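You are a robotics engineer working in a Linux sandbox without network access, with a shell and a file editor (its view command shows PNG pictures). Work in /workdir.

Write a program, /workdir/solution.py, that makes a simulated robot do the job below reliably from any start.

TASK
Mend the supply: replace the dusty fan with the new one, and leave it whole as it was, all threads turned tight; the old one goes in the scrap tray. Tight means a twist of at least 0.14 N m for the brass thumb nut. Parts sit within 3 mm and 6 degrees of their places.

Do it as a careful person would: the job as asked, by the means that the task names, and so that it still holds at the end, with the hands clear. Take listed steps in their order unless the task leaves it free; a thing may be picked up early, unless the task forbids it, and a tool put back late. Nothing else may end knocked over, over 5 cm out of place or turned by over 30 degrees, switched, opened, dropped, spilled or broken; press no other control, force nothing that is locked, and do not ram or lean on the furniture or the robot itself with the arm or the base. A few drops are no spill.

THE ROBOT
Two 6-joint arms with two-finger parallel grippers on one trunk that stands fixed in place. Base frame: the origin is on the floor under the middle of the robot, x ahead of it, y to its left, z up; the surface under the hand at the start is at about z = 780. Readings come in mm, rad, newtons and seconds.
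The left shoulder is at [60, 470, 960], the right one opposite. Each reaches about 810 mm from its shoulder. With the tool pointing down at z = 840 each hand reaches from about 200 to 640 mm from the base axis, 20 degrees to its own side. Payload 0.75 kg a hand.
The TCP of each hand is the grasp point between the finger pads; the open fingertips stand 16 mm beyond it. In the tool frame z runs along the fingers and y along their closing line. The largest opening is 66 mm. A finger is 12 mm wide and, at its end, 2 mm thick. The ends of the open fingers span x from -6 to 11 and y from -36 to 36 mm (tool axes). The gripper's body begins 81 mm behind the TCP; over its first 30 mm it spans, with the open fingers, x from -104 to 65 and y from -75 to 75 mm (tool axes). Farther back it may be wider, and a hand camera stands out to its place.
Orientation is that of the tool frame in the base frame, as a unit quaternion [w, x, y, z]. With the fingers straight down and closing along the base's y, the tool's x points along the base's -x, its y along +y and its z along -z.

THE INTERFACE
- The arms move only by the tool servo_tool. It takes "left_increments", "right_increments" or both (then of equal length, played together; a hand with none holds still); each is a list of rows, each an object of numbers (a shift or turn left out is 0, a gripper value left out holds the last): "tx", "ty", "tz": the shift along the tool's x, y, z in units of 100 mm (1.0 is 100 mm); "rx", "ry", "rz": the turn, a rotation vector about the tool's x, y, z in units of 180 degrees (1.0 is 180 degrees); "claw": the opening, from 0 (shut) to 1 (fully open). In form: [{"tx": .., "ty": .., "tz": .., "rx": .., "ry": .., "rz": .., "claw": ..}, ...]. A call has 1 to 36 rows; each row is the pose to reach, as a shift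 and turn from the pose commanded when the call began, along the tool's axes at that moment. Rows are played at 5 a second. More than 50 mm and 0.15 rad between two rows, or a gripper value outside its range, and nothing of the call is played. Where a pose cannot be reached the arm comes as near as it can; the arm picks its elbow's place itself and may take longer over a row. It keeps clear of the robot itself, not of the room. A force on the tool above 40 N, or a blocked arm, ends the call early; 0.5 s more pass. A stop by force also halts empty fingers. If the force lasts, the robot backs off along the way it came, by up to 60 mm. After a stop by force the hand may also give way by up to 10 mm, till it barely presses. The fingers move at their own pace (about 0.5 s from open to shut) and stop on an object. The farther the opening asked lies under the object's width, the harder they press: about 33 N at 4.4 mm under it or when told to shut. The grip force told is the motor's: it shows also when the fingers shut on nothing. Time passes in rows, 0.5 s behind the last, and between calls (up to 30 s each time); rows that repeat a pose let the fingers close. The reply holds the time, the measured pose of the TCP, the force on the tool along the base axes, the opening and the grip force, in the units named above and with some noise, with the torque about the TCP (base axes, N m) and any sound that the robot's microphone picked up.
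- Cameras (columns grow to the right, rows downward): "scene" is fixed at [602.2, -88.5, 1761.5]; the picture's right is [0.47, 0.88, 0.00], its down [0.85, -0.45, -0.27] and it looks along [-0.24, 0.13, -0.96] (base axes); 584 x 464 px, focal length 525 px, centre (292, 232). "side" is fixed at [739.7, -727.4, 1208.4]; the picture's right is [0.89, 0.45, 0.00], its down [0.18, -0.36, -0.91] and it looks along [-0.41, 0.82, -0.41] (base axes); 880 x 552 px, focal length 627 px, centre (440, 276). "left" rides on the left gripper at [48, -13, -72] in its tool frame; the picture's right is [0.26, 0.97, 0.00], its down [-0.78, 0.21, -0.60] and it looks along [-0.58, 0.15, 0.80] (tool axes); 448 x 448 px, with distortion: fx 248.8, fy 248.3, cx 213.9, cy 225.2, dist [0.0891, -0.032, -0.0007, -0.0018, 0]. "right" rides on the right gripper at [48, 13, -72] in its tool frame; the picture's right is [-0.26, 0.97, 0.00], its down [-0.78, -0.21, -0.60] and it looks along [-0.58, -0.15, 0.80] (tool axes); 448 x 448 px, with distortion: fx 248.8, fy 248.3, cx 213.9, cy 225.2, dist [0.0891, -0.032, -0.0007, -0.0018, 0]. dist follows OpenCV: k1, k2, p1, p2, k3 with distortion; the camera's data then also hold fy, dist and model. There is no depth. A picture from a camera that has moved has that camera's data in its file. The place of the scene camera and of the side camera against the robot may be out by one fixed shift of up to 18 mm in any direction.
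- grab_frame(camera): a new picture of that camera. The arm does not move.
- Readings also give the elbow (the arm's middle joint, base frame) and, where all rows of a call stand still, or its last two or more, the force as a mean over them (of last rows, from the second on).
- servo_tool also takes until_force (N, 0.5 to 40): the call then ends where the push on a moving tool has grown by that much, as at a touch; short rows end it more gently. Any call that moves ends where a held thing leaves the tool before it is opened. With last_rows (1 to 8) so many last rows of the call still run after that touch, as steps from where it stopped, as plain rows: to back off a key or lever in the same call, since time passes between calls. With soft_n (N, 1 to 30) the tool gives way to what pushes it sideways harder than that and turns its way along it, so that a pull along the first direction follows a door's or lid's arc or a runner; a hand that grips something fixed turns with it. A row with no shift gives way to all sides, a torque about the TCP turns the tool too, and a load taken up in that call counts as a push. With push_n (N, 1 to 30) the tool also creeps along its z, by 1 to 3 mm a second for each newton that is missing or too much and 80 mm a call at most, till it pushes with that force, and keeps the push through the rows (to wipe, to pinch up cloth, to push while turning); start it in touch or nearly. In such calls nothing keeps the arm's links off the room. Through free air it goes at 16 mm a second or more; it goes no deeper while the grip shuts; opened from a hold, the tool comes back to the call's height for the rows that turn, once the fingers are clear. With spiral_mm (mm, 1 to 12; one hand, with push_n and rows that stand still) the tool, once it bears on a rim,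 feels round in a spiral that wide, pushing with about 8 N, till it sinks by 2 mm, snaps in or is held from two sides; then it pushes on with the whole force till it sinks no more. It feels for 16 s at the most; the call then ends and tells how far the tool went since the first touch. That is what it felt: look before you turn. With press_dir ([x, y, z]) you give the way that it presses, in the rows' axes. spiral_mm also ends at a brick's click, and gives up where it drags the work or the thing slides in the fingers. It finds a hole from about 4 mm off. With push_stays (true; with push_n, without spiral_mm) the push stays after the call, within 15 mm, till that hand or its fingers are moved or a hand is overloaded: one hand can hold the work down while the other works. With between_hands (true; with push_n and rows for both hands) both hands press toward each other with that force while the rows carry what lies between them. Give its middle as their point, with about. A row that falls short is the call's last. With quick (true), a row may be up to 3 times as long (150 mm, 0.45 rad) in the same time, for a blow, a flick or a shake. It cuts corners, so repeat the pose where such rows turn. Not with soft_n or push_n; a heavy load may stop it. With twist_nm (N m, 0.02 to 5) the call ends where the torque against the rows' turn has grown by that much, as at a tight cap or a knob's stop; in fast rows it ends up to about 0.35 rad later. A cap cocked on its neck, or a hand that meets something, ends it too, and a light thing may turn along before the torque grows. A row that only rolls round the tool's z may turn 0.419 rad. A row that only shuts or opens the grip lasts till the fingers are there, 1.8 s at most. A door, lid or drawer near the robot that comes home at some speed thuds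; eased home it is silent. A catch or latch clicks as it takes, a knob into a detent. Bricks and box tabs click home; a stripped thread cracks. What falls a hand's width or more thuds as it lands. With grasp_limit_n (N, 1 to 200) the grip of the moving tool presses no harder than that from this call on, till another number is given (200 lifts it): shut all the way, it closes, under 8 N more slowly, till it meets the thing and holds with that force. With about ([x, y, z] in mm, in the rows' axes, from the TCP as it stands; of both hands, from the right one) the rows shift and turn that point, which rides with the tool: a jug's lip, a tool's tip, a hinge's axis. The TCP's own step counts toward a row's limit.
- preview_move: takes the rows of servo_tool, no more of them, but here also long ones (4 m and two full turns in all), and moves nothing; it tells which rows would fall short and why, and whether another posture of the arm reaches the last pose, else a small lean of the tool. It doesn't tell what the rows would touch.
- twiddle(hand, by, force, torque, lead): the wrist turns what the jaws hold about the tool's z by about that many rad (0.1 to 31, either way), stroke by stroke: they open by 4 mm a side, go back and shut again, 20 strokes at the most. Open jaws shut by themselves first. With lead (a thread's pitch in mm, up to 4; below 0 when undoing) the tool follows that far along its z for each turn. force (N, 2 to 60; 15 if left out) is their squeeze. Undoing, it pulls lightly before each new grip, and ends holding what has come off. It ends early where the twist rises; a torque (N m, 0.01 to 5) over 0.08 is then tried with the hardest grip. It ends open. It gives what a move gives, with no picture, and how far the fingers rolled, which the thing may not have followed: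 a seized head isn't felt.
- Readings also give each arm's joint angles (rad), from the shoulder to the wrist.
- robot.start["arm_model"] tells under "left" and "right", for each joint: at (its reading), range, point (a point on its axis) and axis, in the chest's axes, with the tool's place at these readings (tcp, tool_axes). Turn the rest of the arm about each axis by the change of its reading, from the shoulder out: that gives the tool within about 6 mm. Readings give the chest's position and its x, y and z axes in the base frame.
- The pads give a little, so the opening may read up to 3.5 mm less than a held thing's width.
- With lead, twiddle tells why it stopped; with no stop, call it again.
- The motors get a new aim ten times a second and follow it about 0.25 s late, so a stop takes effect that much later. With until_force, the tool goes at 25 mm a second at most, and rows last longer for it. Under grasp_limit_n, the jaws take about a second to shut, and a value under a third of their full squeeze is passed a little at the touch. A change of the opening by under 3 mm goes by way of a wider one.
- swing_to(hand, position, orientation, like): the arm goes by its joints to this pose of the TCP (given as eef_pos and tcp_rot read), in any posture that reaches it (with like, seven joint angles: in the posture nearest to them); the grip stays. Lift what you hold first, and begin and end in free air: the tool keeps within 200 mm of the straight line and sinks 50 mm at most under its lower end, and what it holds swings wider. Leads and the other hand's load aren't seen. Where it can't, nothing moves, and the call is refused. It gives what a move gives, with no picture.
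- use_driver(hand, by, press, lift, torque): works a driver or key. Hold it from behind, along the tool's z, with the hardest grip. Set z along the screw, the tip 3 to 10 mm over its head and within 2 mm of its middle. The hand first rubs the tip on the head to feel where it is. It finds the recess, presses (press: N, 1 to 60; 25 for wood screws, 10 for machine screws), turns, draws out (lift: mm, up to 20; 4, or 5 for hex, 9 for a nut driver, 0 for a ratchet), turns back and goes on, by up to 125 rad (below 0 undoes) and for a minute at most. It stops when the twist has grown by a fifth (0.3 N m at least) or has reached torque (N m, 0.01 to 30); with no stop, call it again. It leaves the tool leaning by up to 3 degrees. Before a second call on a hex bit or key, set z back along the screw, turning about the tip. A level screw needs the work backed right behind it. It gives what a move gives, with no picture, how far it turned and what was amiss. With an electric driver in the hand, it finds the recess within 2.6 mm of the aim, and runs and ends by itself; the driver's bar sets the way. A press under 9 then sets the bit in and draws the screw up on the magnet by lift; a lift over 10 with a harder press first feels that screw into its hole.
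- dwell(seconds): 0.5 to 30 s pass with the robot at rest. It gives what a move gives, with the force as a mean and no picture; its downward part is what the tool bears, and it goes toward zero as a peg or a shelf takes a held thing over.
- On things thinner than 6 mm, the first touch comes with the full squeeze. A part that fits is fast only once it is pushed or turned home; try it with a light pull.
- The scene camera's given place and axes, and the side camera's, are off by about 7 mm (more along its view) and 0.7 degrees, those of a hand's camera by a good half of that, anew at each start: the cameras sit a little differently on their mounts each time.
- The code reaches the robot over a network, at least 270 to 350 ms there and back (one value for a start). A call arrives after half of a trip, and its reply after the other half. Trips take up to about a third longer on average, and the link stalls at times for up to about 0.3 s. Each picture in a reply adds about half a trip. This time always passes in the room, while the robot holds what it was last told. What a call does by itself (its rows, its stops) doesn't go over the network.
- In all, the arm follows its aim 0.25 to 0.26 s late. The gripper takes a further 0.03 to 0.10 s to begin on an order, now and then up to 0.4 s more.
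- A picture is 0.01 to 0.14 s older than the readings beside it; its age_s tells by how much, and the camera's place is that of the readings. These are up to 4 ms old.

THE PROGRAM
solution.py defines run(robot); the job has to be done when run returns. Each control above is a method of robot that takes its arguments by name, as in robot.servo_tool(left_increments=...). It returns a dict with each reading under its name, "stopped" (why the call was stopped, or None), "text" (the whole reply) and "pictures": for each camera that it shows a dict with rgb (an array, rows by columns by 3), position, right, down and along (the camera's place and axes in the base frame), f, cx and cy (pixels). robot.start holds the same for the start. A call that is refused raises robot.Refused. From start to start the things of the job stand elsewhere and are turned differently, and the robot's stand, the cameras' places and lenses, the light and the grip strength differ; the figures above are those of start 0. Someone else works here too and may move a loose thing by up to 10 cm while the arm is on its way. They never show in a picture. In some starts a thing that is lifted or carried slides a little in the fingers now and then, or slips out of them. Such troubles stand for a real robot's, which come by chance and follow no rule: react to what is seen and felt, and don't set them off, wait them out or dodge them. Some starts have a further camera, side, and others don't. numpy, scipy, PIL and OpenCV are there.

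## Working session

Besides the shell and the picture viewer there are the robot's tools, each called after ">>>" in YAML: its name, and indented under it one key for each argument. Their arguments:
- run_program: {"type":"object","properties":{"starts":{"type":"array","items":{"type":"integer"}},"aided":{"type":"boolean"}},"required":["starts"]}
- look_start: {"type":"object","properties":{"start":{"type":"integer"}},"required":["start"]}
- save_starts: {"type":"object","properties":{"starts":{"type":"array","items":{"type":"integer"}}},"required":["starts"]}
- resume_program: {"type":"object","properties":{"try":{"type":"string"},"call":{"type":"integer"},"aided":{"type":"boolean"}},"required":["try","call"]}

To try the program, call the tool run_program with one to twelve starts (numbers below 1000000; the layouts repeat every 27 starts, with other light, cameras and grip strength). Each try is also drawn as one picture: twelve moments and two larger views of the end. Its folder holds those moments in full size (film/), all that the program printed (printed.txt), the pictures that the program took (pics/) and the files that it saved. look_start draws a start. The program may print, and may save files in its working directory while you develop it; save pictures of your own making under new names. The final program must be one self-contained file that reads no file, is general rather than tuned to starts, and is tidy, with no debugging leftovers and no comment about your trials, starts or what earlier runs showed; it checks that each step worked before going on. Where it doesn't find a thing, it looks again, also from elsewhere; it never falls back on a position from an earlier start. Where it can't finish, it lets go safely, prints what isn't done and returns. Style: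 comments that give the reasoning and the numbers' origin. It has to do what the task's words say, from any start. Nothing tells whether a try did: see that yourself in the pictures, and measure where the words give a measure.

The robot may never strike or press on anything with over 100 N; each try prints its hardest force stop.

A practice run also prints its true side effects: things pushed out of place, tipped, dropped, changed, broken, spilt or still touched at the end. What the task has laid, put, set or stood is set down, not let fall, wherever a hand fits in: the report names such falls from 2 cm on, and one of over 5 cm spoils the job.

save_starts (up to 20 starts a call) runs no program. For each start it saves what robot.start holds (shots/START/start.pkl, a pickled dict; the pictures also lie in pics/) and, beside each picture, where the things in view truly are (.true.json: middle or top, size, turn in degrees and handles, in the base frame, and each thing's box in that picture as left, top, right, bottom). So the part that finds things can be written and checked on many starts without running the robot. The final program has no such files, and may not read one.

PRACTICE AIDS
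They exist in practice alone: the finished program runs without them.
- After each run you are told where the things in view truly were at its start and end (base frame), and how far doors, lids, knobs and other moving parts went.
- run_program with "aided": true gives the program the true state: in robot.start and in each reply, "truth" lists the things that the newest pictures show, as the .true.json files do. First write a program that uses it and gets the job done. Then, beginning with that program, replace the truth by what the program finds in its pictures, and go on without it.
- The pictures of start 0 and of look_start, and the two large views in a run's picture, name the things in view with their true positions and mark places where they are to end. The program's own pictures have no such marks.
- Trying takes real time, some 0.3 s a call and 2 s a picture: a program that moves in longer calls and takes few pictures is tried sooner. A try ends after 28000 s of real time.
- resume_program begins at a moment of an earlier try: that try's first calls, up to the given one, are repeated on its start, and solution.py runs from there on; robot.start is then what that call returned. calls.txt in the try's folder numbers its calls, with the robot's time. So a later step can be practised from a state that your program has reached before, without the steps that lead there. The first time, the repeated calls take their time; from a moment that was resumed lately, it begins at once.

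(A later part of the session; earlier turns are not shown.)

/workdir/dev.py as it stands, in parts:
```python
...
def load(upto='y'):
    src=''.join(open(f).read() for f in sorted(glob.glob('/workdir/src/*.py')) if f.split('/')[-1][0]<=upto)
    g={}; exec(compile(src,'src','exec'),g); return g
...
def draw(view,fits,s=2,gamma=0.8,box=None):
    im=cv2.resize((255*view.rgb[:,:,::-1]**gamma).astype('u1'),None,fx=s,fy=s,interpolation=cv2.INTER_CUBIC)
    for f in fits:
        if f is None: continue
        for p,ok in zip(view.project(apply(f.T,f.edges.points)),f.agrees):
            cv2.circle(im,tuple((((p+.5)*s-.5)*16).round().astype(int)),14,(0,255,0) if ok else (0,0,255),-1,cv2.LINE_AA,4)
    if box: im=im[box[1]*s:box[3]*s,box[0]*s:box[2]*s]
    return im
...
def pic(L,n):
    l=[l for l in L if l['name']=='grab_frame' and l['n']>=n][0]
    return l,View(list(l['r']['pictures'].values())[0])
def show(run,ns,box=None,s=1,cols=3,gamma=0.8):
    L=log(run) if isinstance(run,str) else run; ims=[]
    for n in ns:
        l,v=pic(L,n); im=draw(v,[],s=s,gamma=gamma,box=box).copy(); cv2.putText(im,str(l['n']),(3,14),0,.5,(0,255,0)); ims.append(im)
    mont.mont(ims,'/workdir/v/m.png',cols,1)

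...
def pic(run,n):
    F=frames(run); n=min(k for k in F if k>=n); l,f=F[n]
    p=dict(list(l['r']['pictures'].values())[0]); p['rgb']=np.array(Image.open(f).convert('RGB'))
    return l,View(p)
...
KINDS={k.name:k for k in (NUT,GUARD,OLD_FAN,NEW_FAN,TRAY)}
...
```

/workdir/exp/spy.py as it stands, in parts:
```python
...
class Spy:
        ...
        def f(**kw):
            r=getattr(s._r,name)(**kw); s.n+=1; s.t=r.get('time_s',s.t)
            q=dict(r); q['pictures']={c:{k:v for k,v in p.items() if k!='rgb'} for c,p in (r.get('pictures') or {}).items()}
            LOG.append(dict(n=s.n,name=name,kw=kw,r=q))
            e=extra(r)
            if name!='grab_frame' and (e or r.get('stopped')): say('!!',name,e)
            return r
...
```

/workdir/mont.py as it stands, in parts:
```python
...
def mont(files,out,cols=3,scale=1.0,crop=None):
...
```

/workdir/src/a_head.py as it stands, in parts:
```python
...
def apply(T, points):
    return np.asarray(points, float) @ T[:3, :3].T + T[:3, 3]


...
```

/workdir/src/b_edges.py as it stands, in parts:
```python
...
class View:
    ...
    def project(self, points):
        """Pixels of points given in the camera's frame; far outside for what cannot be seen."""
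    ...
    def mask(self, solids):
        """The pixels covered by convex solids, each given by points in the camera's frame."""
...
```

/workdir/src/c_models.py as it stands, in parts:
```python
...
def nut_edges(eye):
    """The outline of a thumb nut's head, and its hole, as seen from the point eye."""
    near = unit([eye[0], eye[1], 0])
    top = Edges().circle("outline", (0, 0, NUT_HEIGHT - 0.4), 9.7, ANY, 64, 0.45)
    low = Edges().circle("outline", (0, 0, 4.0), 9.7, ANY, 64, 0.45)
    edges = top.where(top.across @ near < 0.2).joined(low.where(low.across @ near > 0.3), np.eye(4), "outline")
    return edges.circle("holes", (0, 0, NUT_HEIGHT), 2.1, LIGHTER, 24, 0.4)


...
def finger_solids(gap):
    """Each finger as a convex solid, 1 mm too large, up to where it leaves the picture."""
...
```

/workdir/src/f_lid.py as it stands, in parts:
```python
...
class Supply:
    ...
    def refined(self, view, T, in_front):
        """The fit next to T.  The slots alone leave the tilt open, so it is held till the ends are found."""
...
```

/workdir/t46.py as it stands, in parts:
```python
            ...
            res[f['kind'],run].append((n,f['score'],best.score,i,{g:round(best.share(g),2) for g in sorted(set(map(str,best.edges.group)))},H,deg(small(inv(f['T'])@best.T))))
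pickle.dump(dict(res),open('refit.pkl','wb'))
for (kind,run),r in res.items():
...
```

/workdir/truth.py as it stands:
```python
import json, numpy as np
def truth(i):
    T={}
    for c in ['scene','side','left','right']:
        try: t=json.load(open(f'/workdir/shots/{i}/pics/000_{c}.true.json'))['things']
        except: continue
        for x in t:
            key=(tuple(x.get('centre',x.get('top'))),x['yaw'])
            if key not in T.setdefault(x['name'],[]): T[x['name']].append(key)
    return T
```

```bash
cd /workdir && export OMP_NUM_THREADS=1 && (time python3 t46.py 'held guard' guard 'new fan' 'held new fan' | grep -v groups | cut -c1-170) > /tmp/a.txt 2>&1 &
cd /workdir && export OMP_NUM_THREADS=1 && sed 's/refit.pkl/refit2.pkl/' t46.py > /tmp/t46b.py && cp /tmp/t46b.py t46b.py && (time python3 t46b.py 'dusty fan' 'held dusty fan' 'thumb nut' 'held thumb nut' 'scrap tray' | grep -v groups | cut -c1-170) > /tmp/b.txt 2>&1; wait; cat /tmp/a.txt /tmp/b.txt
```

```text
held guard 0 42 old [0.15 0.27] new [0.55 0.86 0.9 ] searched 13 worst 339 [0.61, 0.59, 0.53] d [ 0.4  1.4  2.5 -0.2  0.3 -0.2]
guard 0 26 old [0.76 0.89] new [0.89 0.93 0.95] searched 0 worst 295 [0.86, 0.96, 0.93] d [ 0.  -0.  -0.   0.   0.1 -0.1]
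new fan 0 13 old [0.88 0.92] new [0.83 0.92 0.97] searched 0 worst 200 [0.98, 1.0, 0.75] d [-0.1 -0.1 -0.1 -0.   0.1  0. ]
held new fan 0 18 old [0.72 0.76] new [0.89 0.9  0.94] searched 0 worst 282 [0.85, 0.96, 0.96] d [-0.  0. -0.  0.  0. -0.]
held guard 1 4 old [0.25 0.51] new [0.79 0.79 0.85] searched 1 worst 176 [0.71, 0.93, 0.97] d [-0.  -0.1  0.4  0.3  0.1 -0.1]
guard 1 1 old [0.85 0.85] new [0.86 0.86 0.86] searched 0 worst 190 [0.82, 0.96, 0.92] d [ 0.  -0.1 -0.   0.2  0.1  0. ]
new fan 1 31 old [0.8  0.84] new [0.87 0.91 0.97] searched 0 worst 241 [0.98, 1.0, 0.82] d [-0.  -0.1 -0.2 -0.2  0.  -0. ]
held new fan 1 52 old [0.25 0.75] new [0.84 0.87 0.94] searched 0 worst 603 [0.77, 1.0, 0.98] d [ 0.   0.   0.1  0.1 -0.  -0. ]
held guard 3 30 old [0.18 0.69] new [0.86 0.91 0.95] searched 1 worst 423 [0.92, 0.99, 0.82] d [-0.  -0.  -0.   0.2  0.1  0. ]
guard 3 6 old [0.82 0.96] new [0.98 0.98 0.99] searched 0 worst 369 [1.0, 1.0, 0.97] d [-0.   0.1 -0.   0.4  0.1 -0. ]
new fan 3 12 old [0.84 0.89] new [0.83 0.94 0.97] searched 0 worst 311 [0.98, 1.0, 0.75] d [-0.   0.1 -0.1  0.   0.  -0. ]
held new fan 3 20 old [0.69 0.81] new [0.85 0.87 0.93] searched 0 worst 358 [0.87, 1.0, 0.81] d [-0.  -0.  -0.  -0.2  0.   0. ]
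held guard 6 34 old [0.19 0.67] new [0.84 0.87 0.91] searched 0 worst 418 [0.95, 0.83, 0.81] d [-0.   0.1 -0.1  0.1 -0.   0. ]
guard 6 25 old [0.76 0.91] new [0.87 0.91 0.96] searched 0 worst 375 [0.95, 0.99, 0.82] d [-0.   0.1 -0.1  0.2 -0.  -0. ]
new fan 6 14 old [0.86 0.91] new [0.83 0.93 0.95] searched 0 worst 326 [0.98, 1.0, 0.75] d [ 0.1 -0.2 -0.2 -0.1 -0.1  0. ]
held new fan 6 27 old [0.22 0.74] new [0.84 0.87 0.94] searched 0 worst 279 [0.79, 1.0, 0.89] d [ 0.  -0.1 -0.1 -0.   0.  -0. ]
held guard 7 28 old [0.17 0.76] new [0.87 0.89 0.9 ] searched 2 worst 391 [0.83, 0.93, 0.98] d [-0.   0.  -0.   0.3  0.1  0. ]
guard 7 14 old [0.87 0.93] new [0.96 0.96 0.99] searched 0 worst 354 [1.0, 1.0, 0.93] d [-0.   0.   0.   0.2 -0.1 -0. ]
new fan 7 18 old [0.86 0.92] new [0.83 0.92 0.96] searched 0 worst 298 [0.99, 1.0, 0.75] d [-0.   0.1 -0.1  0.   0.1  0. ]
held new fan 7 14 old [0.7  0.83] new [0.83 0.88 0.91] searched 0 worst 286 [0.74, 1.0, 1.0] d [-0.  -0.  -0.  -0.1  0.  -0. ]
held guard 10 16 old [0.18 0.7 ] new [0.84 0.84 0.87] searched 1 worst 313 [0.78, 0.97, 0.93] d [ 0.   0.  -0.   0.1 -0.2 -0.1]
guard 10 7 old [0.9  0.92] new [0.9  0.91 0.96] searched 0 worst 297 [0.86, 1.0, 0.96] d [ 0.   0.1  0.  -0.1  0.  -0. ]
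new fan 10 13 old [0.73 0.86] new [0.84 0.86 0.95] searched 0 worst 246 [0.97, 1.0, 0.77] d [ 0.1  0.1 -0.2  0.1 -0.1 -0. ]
held new fan 10 20 old [0.71 0.79] new [0.81 0.83 0.92] searched 0 worst 286 [0.76, 1.0, 0.84] d [-0.  -0.1  0.1  0.1  0.1 -0. ]
held guard 19 13 old [0.25 0.69] new [0.89 0.9  0.92] searched 0 worst 374 [0.94, 0.86, 0.93] d [ 0.  -0.  -0.   0.4 -0.2 -0.1]
guard 19 7 old [0.83 0.89] new [0.83 0.88 0.95] searched 0 worst 344 [0.97, 1.0, 0.75] d [ 0.   0.   0.1  0.2 -0.  -0. ]
new fan 19 18 old [0.86 0.89] new [0.82 0.91 0.94] searched 0 worst 246 [0.93, 1.0, 0.75] d [ 0.   0.  -0.1 -0.1 -0.  -0. ]
held new fan 19 17 old [0.7  0.83] new [0.89 0.89 0.94] searched 0 worst 331 [0.9, 0.93, 0.88] d [ 0.  -0.   0.  -0.2 -0.   0.1]
held guard 24 15 old [0.13 0.75] new [0.91 0.92 0.95] searched 1 worst 384 [0.89, 0.94, 0.97] d [ 0.   0.1 -0.1  0.2 -0.1  0. ]
guard 24 6 old [0.88 0.97] new [0.91 0.95 0.99] searched 0 worst 354 [0.95, 1.0, 0.88] d [ 0.   0.1 -0.1  0.2 -0.   0. ]
new fan 24 13 old [0.88 0.93] new [0.9  0.92 0.99] searched 0 worst 313 [1.0, 1.0, 0.86] d [ 0.   0.1 -0.1  0.  -0.1  0. ]
held new fan 24 10 old [0.62 0.78] new [0.78 0.78 0.91] searched 0 worst 341 [0.89, 0.93, 0.71] d [-0.   0.  -0.   0.1  0.  -0.1]

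real	0m26.399s
user	0m25.711s
sys	0m0.387s
held thumb nut 0 4 old [0.05 0.68] new [0.28 0.41 0.81] searched 2 worst 51 [0.04, 1.0] d [-0.1  0.   0.3 -0.  -0.2 -0. ]
thumb nut 0 2 old [0.9  0.91] new [0.95 0.95 0.95] searched 0 worst 63 [1.0, 0.94] d [ 0.1 -0.  -0.3  0.7  0.8 -0. ]
held dusty fan 0 5 old [0.66 0.8 ] new [0.83 0.84 0.86] searched 0 worst 168 [0.88, 0.79, 0.98] d [-0.  -0.  -0.  -0.2 -0.1  0.1]
scrap tray 0 2 old [1. 1.] new [0.64 0.64 0.64] searched 2 worst 181 [0.64] d [ 0.1  0.5 -0.6  0.9  0.6  0.2]
dusty fan 0 1 old [1. 1.] new [1. 1. 1.] searched 0 worst 195 [1.0, 1.0, 1.0] d [ 0.   0.1  0.   0.3 -0.   0. ]
held thumb nut 1 4 old [0.76 0.91] new [0.86 0.87 0.9 ] searched 0 worst 98 [0.83, 0.95] d [ 0.  -0.  -0.   0.   0.1  0. ]
thumb nut 1 1 old [0.91 0.91] new [0.94 0.94 0.94] searched 0 worst 107 [1.0, 0.92] d [ 0.7 -0.  -1.6  0.9  0.2 -0. ]
held dusty fan 1 5 old [0.67 0.75] new [0.73 0.74 0.77] searched 0 worst 209 [0.86, 0.68, 0.8] d [ 0.  -0.1 -0.1 -0.1 -0.   0. ]
scrap tray 1 2 old [0.98 0.99] new [0.69 0.7  0.7 ] searched 2 worst 218 [0.69] d [-0.   0.1 -0.4  0.3  0.7  0. ]
dusty fan 1 1 old [0.98 0.98] new [0.98 0.98 0.98] searched 0 worst 236 [1.0, 0.96, 1.0] d [-0.   0.1  0.   0.4  0.2 -0. ]
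held thumb nut 3 4 old [0.   0.02] new [0.44 0.46 0.6 ] searched 3 worst 86 [0.25, 1.0] d [ 0.9 -1.1  0.   0.   0.4  0. ]
thumb nut 3 19 old [0.74 0.92] new [0.72 0.75 0.96] searched 0 worst 478 [1.0, 0.63] d [ 0.1  0.  -0.1 -0.  -0.4 -0. ]
held dusty fan 3 6 old [0.65 0.79] new [0.9  0.9  0.92] searched 0 worst 209 [0.89, 0.89, 0.95] d [-0.   0.2 -0.2  0.1  0.   0. ]
dusty fan 3 7 old [0.9  0.96] new [0.8  0.86 0.96] searched 0 worst 234 [0.98, 0.96, 0.71] d [-0. -0. -0.  0.  0.  0.]
scrap tray 3 2 old [0.8 0.9] new [0.7  0.71 0.71] searched 2 worst 250 [0.7] d [ 0.4  0.3 -1.8  0.4  0.7  0. ]
held thumb nut 6 4 old [0.77 0.92] new [0.96 0.97 0.99] searched 0 worst 110 [0.96, 0.97] d [-0.1 -0.   0.   0.   0.2  0. ]
thumb nut 6 26 old [0.8  0.97] new [0.72 0.74 0.97] searched 2 worst 584 [1.0, 0.63] d [-1.   3.2  4.   1.3  0.3  0. ]
held dusty fan 6 6 old [0.38 0.82] new [0.88 0.88 0.91] searched 1 worst 168 [0.85, 1.0, 0.85] d [-0.   0.1 -0.1  0.2 -0.1  0. ]
dusty fan 6 9 old [0.87 0.95] new [0.76 0.87 0.93] searched 0 worst 189 [0.97, 1.0, 0.64] d [ 0.   0.  -0.  -0.1 -0.   0. ]
scrap tray 6 2 old [0.96 0.96] new [0.6  0.61 0.65] searched 2 worst 209 [0.6] d [-1.8 -0.   0.1 -0.2  0.2  0. ]
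held thumb nut 7 27 old [0.   0.08] new [0.25 0.41 0.62] searched 15 worst 143 [0.0, 1.0] d [-3.5 -0.8  0.1  0.  -0.  -0. ]
thumb nut 7 13 old [0.81 0.92] new [0.73 0.85 0.95] searched 0 worst 472 [1.0, 0.65] d [ 0.   0.  -0.3  0.4 -0.6  0. ]
held dusty fan 7 6 old [0.66 0.8 ] new [0.87 0.87 0.89] searched 0 worst 199 [0.96, 0.82, 0.95] d [-0.   0.1 -0.1  0.1 -0.  -0. ]
dusty fan 7 7 old [0.88 0.91] new [0.93 0.93 0.95] searched 0 worst 256 [1.0, 0.89, 1.0] d [-0.   0.  -0.1  0.1 -0.1 -0. ]
scrap tray 7 2 old [0.93 0.97] new [0.6  0.6  0.61] searched 2 worst 238 [0.6] d [-0.4  1.1  4.4  0.2  0.  -0. ]
held thumb nut 10 4 old [0.76 0.85] new [0.94 0.95 0.98] searched 0 worst 107 [1.0, 0.93] d [ 0.1 -0.  -0.1  0.   0.2 -0. ]
thumb nut 10 21 old [0.73 0.8 ] new [0.75 0.79 0.99] searched 0 worst 350 [1.0, 0.66] d [ 0.   0.  -0.2  0.1 -0.5  0. ]
held dusty fan 10 5 old [0.71 0.84] new [0.82 0.82 0.84] searched 0 worst 185 [0.94, 0.75, 0.96] d [ 0.   0.1 -0.1  0.1 -0.   0. ]
scrap tray 10 2 old [1. 1.] new [0.67 0.67 0.68] searched 2 worst 181 [0.67] d [ 0.   0.3  0.3  0.5  0.4 -0.1]
dusty fan 10 1 old [0.73 0.73] new [0.74 0.74 0.74] searched 0 worst 194 [1.0, 0.61, 1.0] d [ 0.  -0.2  0.2 -0.7 -0.1 -0.1]
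held thumb nut 19 5 old [0.   0.73] new [0.25 0.29 0.49] searched 3 worst 130 [0.0, 1.0] d [ 0.1 -0.  -0.2  0.  -0.2  0. ]
thumb nut 19 20 old [0.77 0.91] new [0.77 0.77 0.84] searched 0 worst 140 [1.0, 0.69] d [ 0.3  0.1 -1.5  0.3 -0.3 -0. ]
held dusty fan 19 6 old [0.7  0.76] new [0.82 0.83 0.87] searched 0 worst 184 [0.96, 0.75, 0.95] d [ 0.   0.  -0.   0.   0.   0.1]
dusty fan 19 8 old [0.91 0.95] new [0.91 0.91 0.96] searched 0 worst 201 [1.0, 0.96, 0.87] d [ 0.  -0.  -0.  -0.1 -0.  -0. ]
scrap tray 19 2 old [1. 1.] new [0.68 0.69 0.7 ] searched 1 worst 224 [0.68] d [ 0.1  0.1  0.1  0.3 -0.2 -0. ]
held thumb nut 24 4 old [0.8  0.91] new [0.81 0.86 0.97] searched 0 worst 112 [0.75, 1.0] d [ 0.  -0.   0.1  0.   0.   0. ]
thumb nut 24 20 old [0.74 0.95] new [0.72 0.73 0.98] searched 2 worst 399 [1.0, 0.63] d [ 0.2 -0.1  0.  -0.1 -0.2  0. ]
held dusty fan 24 8 old [0.71 0.86] new [0.84 0.87 0.89] searched 0 worst 223 [0.95, 0.79, 0.96] d [ 0.   0.1 -0.1  0.1  0.   0. ]
dusty fan 24 15 old [0.86 0.95] new [0.83 0.9  0.96] searched 0 worst 270 [1.0, 0.96, 0.75] d [ 0.  -0.  -0.  -0.1  0.   0. ]
scrap tray 24 4 old [0.94 0.99] new [0.7  0.7  0.73] searched 2 worst 211 [0.7] d [ 0.  -0.1 -0.2 -0.1 -0.4  0. ]

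real	0m13.435s
user	0m12.892s
sys	0m0.334s
```

```bash
cd /workdir
cat > t54.py <<'E'
from dev import *
import sys
R=pickle.load(open('refit2.pkl','rb'))
ims=[]
kind=sys.argv[1]
for (k,run),r in R.items():
    if k!=kind or not r: continue
    r=sorted(r,key=lambda x:x[2])
    for x in ([r[0],r[len(r)//2]] if kind!='scrap tray' else r[:1]):
        l,v=pic(run,x[0]); f=[f for f in l['fits'] if f['kind']==k][0]
        T=f['mount']@x[5]; K=KINDS[k.replace('held ','')]
        hidden=v.mask([apply(f['mount'],s) for s in finger_solids(f['gap'])])
        fit=K.refined(v,T,hidden,(.01,)*6,T)
        c=v.project(apply(T,[[0,0,10]]))[0].round().astype(int)
        if kind=='scrap tray': im=draw(v,[fit],s=1).copy()
        else:
            im=draw(v,[fit],s=3,box=(c[0]-45,c[1]-45,c[0]+45,c[1]+45)).copy()
            ims.append(draw(v,[],s=3,box=(c[0]-45,c[1]-45,c[0]+45,c[1]+45)).copy())
        cv2.putText(im,f"{run[9:]} {x[0]} {x[2]:.2f}",(3,14),0,.5,(0,255,0)); ims.append(im)
mont.mont(ims[:24],'/workdir/v/m.png',6 if kind!='scrap tray' else 4,1)
E
python3 t54.py 'held thumb nut'; cp v/m.png v/m1.png; python3 t54.py 'scrap tray'
```

```text
(no output)
```

View /workdir/v/m1.png

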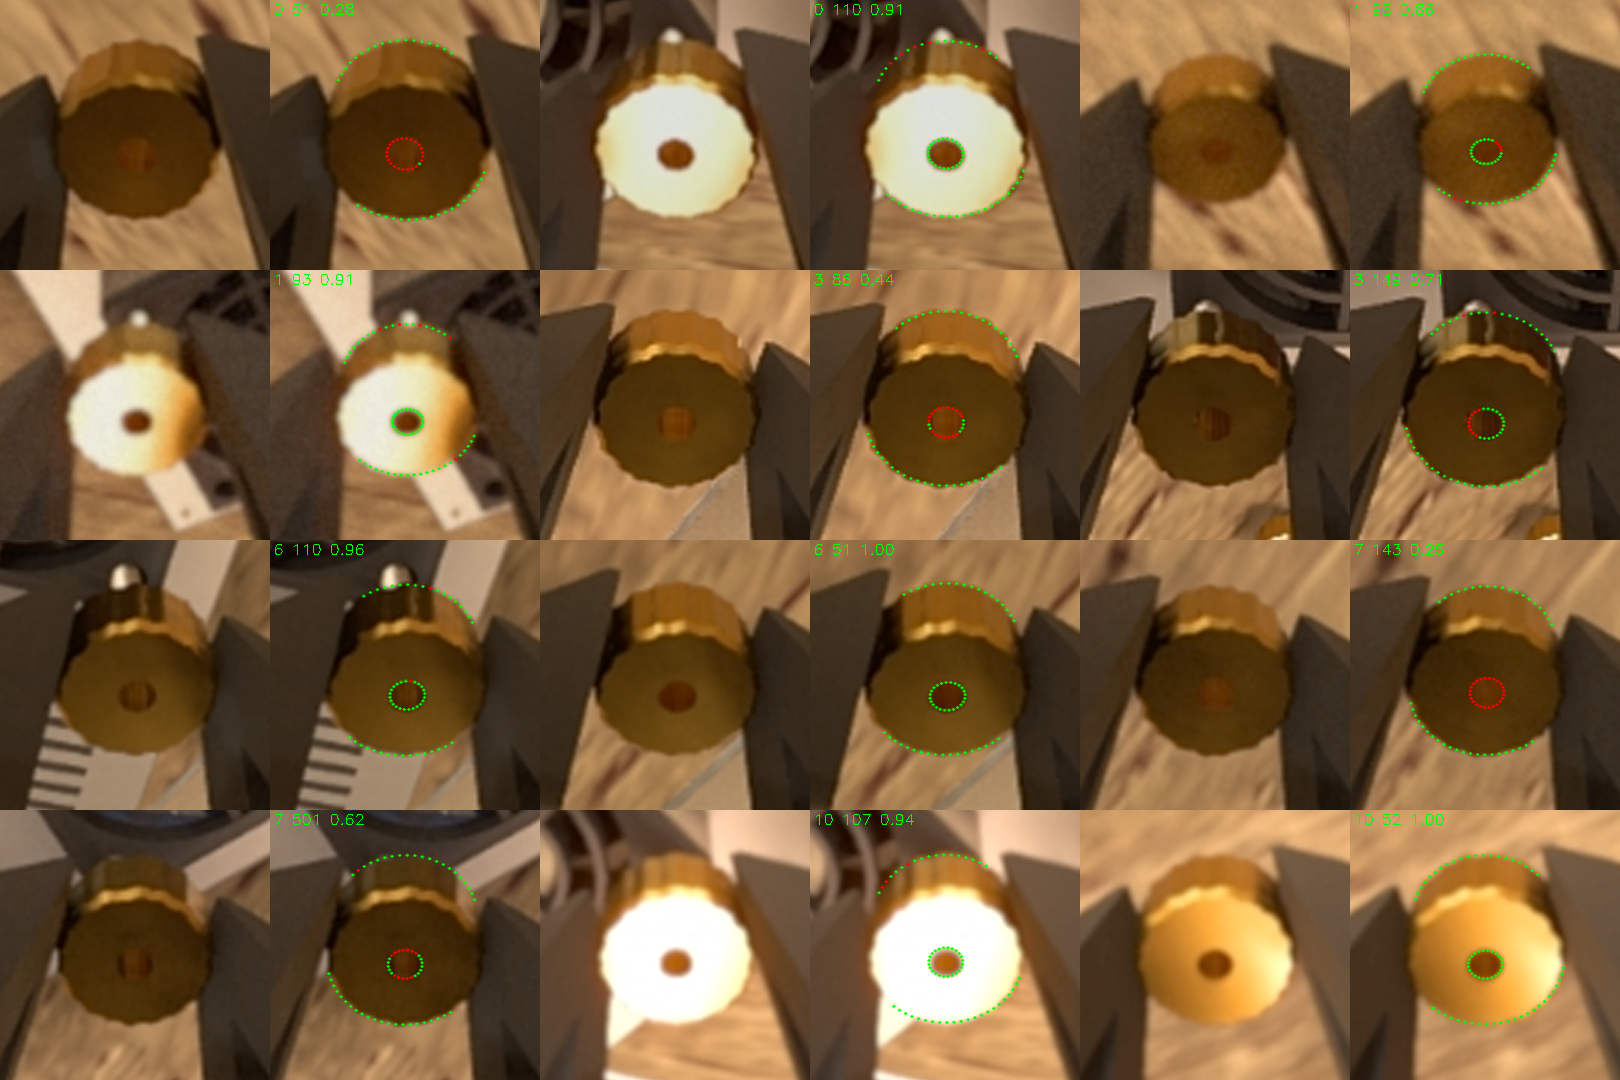

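View /workdir/v/m.png

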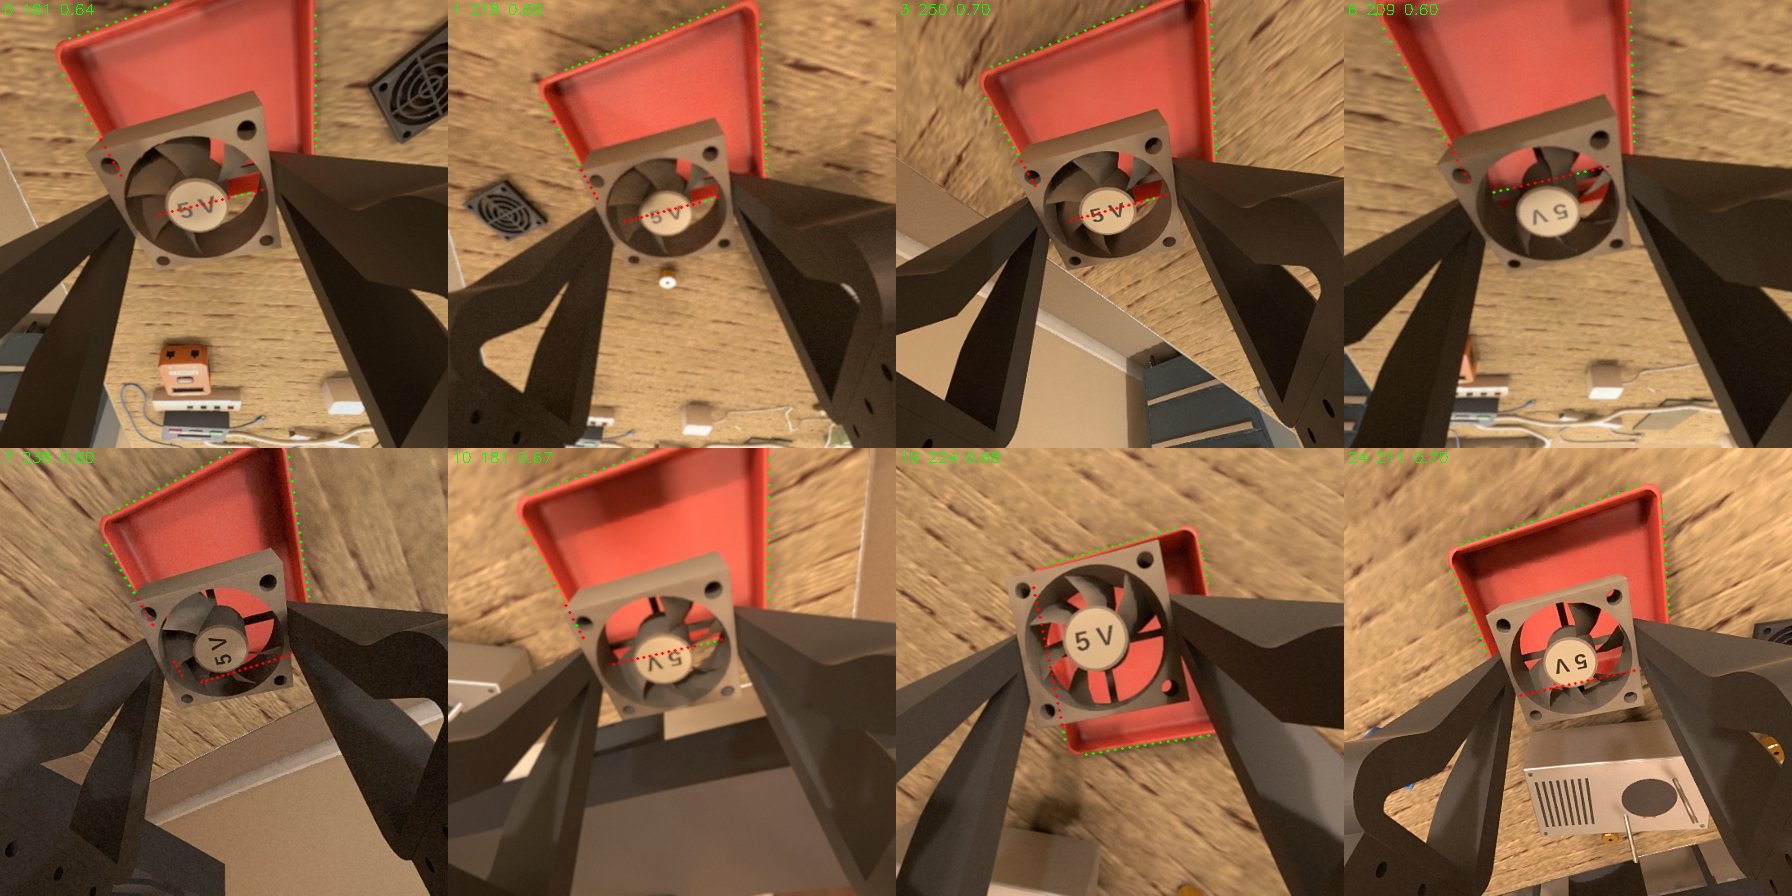

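```bash
cd /workdir && sed -i 's/edges.circle("holes", (0, 0, NUT_HEIGHT), 2.1, LIGHTER, 24, 0.4)/edges.circle("holes", (0, 0, NUT_HEIGHT), 2.1, -REDDER, 24, 0.4)/' src/c_models.py && export OMP_NUM_THREADS=1 && python3 t46b.py 'thumb nut' 'held thumb nut' | grep -v groups | cut -c1-170; sed -i 's/2.1, -REDDER, 24, 0.4)/2.1, ANY, 24, 0.4)/' src/c_models.py;  python3 t46b.py 'thumb nut' 'held thumb nut' | grep -v groups | cut -c1-170
```

```text
held thumb nut 0 4 old [0.05 0.68] new [0.25 0.3  0.66] searched 2 worst 51 [0.0, 1.0] d [ 0.   0.   0.1 -0.  -0.3 -0. ]
thumb nut 0 2 old [0.9  0.91] new [0.95 0.95 0.96] searched 0 worst 126 [1.0, 0.94] d [ 0.1 -0.  -0.4  0.7  0.8 -0. ]
held thumb nut 1 4 old [0.76 0.91] new [0.24 0.43 0.89] searched 1 worst 98 [0.0, 0.95] d [ 0.  -0.  -0.1  0.  -0.   0. ]
thumb nut 1 1 old [0.91 0.91] new [0.94 0.94 0.94] searched 0 worst 107 [1.0, 0.92] d [ 0.7 -0.1 -1.7  0.8  0.2 -0. ]
held thumb nut 3 4 old [0.   0.02] new [0.25 0.31 0.46] searched 3 worst 82 [0.04, 0.88] d [ 1.2 -0.3 -1.   0.1  0.3 -0. ]
thumb nut 3 19 old [0.74 0.92] new [0.72 0.75 0.96] searched 0 worst 478 [1.0, 0.63] d [ 0.   0.  -0.1 -0.  -0.3 -0. ]
held thumb nut 6 4 old [0.77 0.92] new [0.77 0.8  0.92] searched 0 worst 110 [0.71, 0.97] d [-0.1  0.   0.  -0.   0.3  0. ]
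thumb nut 6 26 old [0.8  0.97] new [0.72 0.73 0.97] searched 2 worst 584 [1.0, 0.63] d [-1.   3.2  4.1  1.3  0.3 -0. ]
held thumb nut 7 27 old [0.   0.08] new [0.23 0.24 0.28] searched 27 worst 589 [0.0, 0.93] d [-4.4 -0.8 -0.  -0.  -0.3 -0. ]
thumb nut 7 13 old [0.81 0.92] new [0.51 0.77 0.95] searched 1 worst 566 [0.42, 0.77] d [ 0.   0.  -0.3  0.3 -0.7  0. ]
held thumb nut 10 4 old [0.76 0.85] new [0.91 0.92 0.96] searched 0 worst 111 [0.88, 1.0] d [ 0.1 -0.  -0.1  0.   0.3 -0. ]
thumb nut 10 21 old [0.73 0.8 ] new [0.75 0.77 0.99] searched 0 worst 347 [0.96, 0.68] d [ 0.   0.  -0.1  0.1 -0.5  0. ]
held thumb nut 19 5 old [0.   0.73] new [0.25 0.25 0.25] searched 4 worst 60 [0.0, 1.0] d [ 0.1 -0.  -0.1  0.  -0.5  0. ]
thumb nut 19 20 old [0.77 0.91] new [0.23 0.77 0.84] searched 1 worst 140 [0.0, 0.9] d [ 0.3  0.1 -1.4  0.4 -0.3 -0. ]
held thumb nut 24 4 old [0.8  0.91] new [0.69 0.7  0.73] searched 2 worst 112 [0.58, 1.0] d [ 0.  -0.   0.   0.   0.2  0. ]
thumb nut 24 20 old [0.74 0.95] new [0.72 0.73 0.98] searched 2 worst 399 [1.0, 0.63] d [ 0.2 -0.1 -0.1 -0.1 -0.2  0. ]
held thumb nut 0 4 old [0.05 0.68] new [0.75 0.78 0.88] searched 2 worst 51 [0.67, 1.0] d [ 0.   0.   0.1 -0.1 -0.1 -0. ]
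thumb nut 0 2 old [0.9  0.91] new [0.95 0.95 0.96] searched 0 worst 126 [1.0, 0.94] d [ 0.1 -0.  -0.4  0.6  0.8 -0. ]
held thumb nut 1 4 old [0.76 0.91] new [0.89 0.9  0.92] searched 0 worst 148 [1.0, 0.86] d [ 0.  -0.  -0.  -0.   0.1 -0. ]
thumb nut 1 1 old [0.91 0.91] new [0.93 0.93 0.93] searched 0 worst 107 [1.0, 0.9] d [ 0.7 -0.1 -1.6  0.8  0.3 -0. ]
held thumb nut 3 4 old [0.   0.02] new [0.84 0.84 0.89] searched 1 worst 149 [0.79, 0.98] d [ 0.8 -0.6 -0.3 -0.   0.3 -0. ]
thumb nut 3 19 old [0.74 0.92] new [0.72 0.75 0.96] searched 0 worst 478 [1.0, 0.63] d [ 0.   0.  -0.1 -0.  -0.4 -0. ]
held thumb nut 6 4 old [0.77 0.92] new [0.96 0.97 0.99] searched 0 worst 110 [0.96, 0.97] d [-0.1  0.   0.  -0.   0.2  0. ]
thumb nut 6 26 old [0.8  0.97] new [0.72 0.73 0.97] searched 2 worst 584 [1.0, 0.63] d [-1.   3.2  4.1  1.3  0.3  0. ]
held thumb nut 7 27 old [0.   0.08] new [0.58 0.67 0.79] searched 11 worst 511 [0.54, 0.7] d [-4.3 -0.2 -0.1  0.   0.1 -0. ]
thumb nut 7 13 old [0.81 0.92] new [0.73 0.85 0.94] searched 0 worst 472 [1.0, 0.65] d [ 0.   0.  -0.3  0.4 -0.7  0. ]
held thumb nut 10 4 old [0.76 0.85] new [0.96 0.96 0.98] searched 0 worst 107 [1.0, 0.95] d [ 0.1 -0.  -0.2  0.   0.2 -0. ]
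thumb nut 10 21 old [0.73 0.8 ] new [0.75 0.79 0.99] searched 0 worst 350 [1.0, 0.66] d [ 0.   0.  -0.2  0.1 -0.5  0. ]
held thumb nut 19 5 old [0.   0.73] new [0.72 0.75 0.81] searched 2 worst 130 [0.62, 1.0] d [ 0.1 -0.  -0.1  0.  -0.1  0. ]
thumb nut 19 20 old [0.77 0.91] new [0.77 0.77 0.85] searched 0 worst 140 [1.0, 0.69] d [ 0.3  0.1 -1.4  0.3 -0.4 -0. ]
held thumb nut 24 4 old [0.8  0.91] new [0.94 0.94 0.97] searched 0 worst 112 [0.92, 1.0] d [-0.  -0.   0.   0.   0.1  0. ]
thumb nut 24 20 old [0.74 0.95] new [0.72 0.73 0.98] searched 3 worst 422 [1.0, 0.63] d [ 0.2 -0.1 -0.1 -0.1 -0.2  0. ]
```

```bash
cd /workdir && grep -n "2.1, " src/c_models.py && python3 t54.py 'thumb nut' && python3 - <<'E'
import pickle,numpy as np
np.set_printoptions(precision=2,suppress=True,linewidth=200)
R=pickle.load(open('/workdir/refit2.pkl','rb'))
for x in R['held thumb nut','012_start7']: print(x[0],round(x[2],2),x[3],x[4],x[5][:3,3],np.degrees(x[5][:2,2]))
E
```

```text
95:    return edges.circle("holes", (0, 0, NUT_HEIGHT), 2.1, ANY, 24, 0.4)
84 0.81 0 {'holes': 0.75, 'outline': 1.0} [ 0.16 -0.07 21.39] [-0.21 -0.12]
88 0.81 0 {'holes': 0.75, 'outline': 1.0} [-0.26  0.13 21.98] [0.38 0.08]
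139 0.7 5 {'holes': 0.62, 'outline': 0.93} [-0.34  0.22 19.36] [0.31 0.11]
143 0.91 0 {'holes': 0.88, 'outline': 1.0} [-0.38  0.21 19.4 ] [0.48 0.04]
491 0.76 0 {'holes': 0.71, 'outline': 0.93} [ 1.2   0.12 20.26] [-1.44  0.02]
493 0.78 0 {'holes': 0.75, 'outline': 0.88} [ 1.15  0.15 20.28] [-0.85  0.09]
495 0.81 0 {'holes': 0.75, 'outline': 0.98} [ 1.29  0.11 20.16] [-1.21 -0.01]
497 0.93 0 {'holes': 1.0, 'outline': 0.91} [ 1.34  0.09 20.16] [-1.7   0.02]
499 0.93 0 {'holes': 1.0, 'outline': 0.91} [ 1.35  0.13 20.41] [-2.53 -0.03]
501 0.74 1 {'holes': 0.67, 'outline': 0.98} [ 1.58  0.09 19.91] [-2.28 -0.05]
503 0.78 0 {'holes': 0.71, 'outline': 0.98} [ 1.22  0.14 20.51] [-1.87 -0.07]
505 0.71 5 {'holes': 0.62, 'outline': 0.98} [ 0.79  0.42 21.33] [-1.95 -0.13]
507 0.62 5 {'holes': 0.5, 'outline': 0.98} [ 0.87  0.48 21.26] [-2.51 -0.06]
509 0.72 1 {'holes': 0.67, 'outline': 0.88} [ 0.63  0.8  21.64] [-2.78 -0.13]
511 0.58 5 {'holes': 0.54, 'outline': 0.7} [-0.04  1.62 22.76] [-3.61 -0.49]
513 0.84 0 {'holes': 0.79, 'outline': 0.98} [ 1.3   0.15 20.44] [-2.5  -0.05]
515 0.95 0 {'holes': 1.0, 'outline': 0.93} [ 1.47  0.09 20.16] [-2.66  0.14]
517 0.93 0 {'holes': 0.92, 'outline': 0.95} [ 1.4   0.13 20.27] [-2.38  0.17]
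519 0.58 5 {'holes': 0.46, 'outline': 0.95} [ 0.31  0.73 21.91] [-1.32  0.01]
521 0.75 1 {'holes': 0.71, 'outline': 0.86} [ 0.8   0.19 21.26] [-2.11  0.11]
523 0.79 1 {'holes': 0.79, 'outline': 0.8} [ 0.11  1.12 22.45] [-2.34 -0.27]
525 0.89 0 {'holes': 0.88, 'outline': 0.93} [ 1.29  0.13 20.38] [-2.15  0.14]
527 0.92 0 {'holes': 0.92, 'outline': 0.93} [ 1.33  0.07 20.45] [-2.67  0.06]
529 0.95 0 {'holes': 1.0, 'outline': 0.93} [ 1.4   0.14 20.41] [-2.81  0.08]
587 0.71 5 {'holes': 0.62, 'outline': 0.95} [ 1.25  0.26 18.75] [-0.81 -0.09]
589 0.88 0 {'holes': 0.88, 'outline': 0.9} [ 1.72  0.12 18.  ] [-0.72  0.  ]
591 0.71 5 {'holes': 0.62, 'outline': 0.95} [ 1.09  0.15 19.06] [-0.52 -0.21]
```

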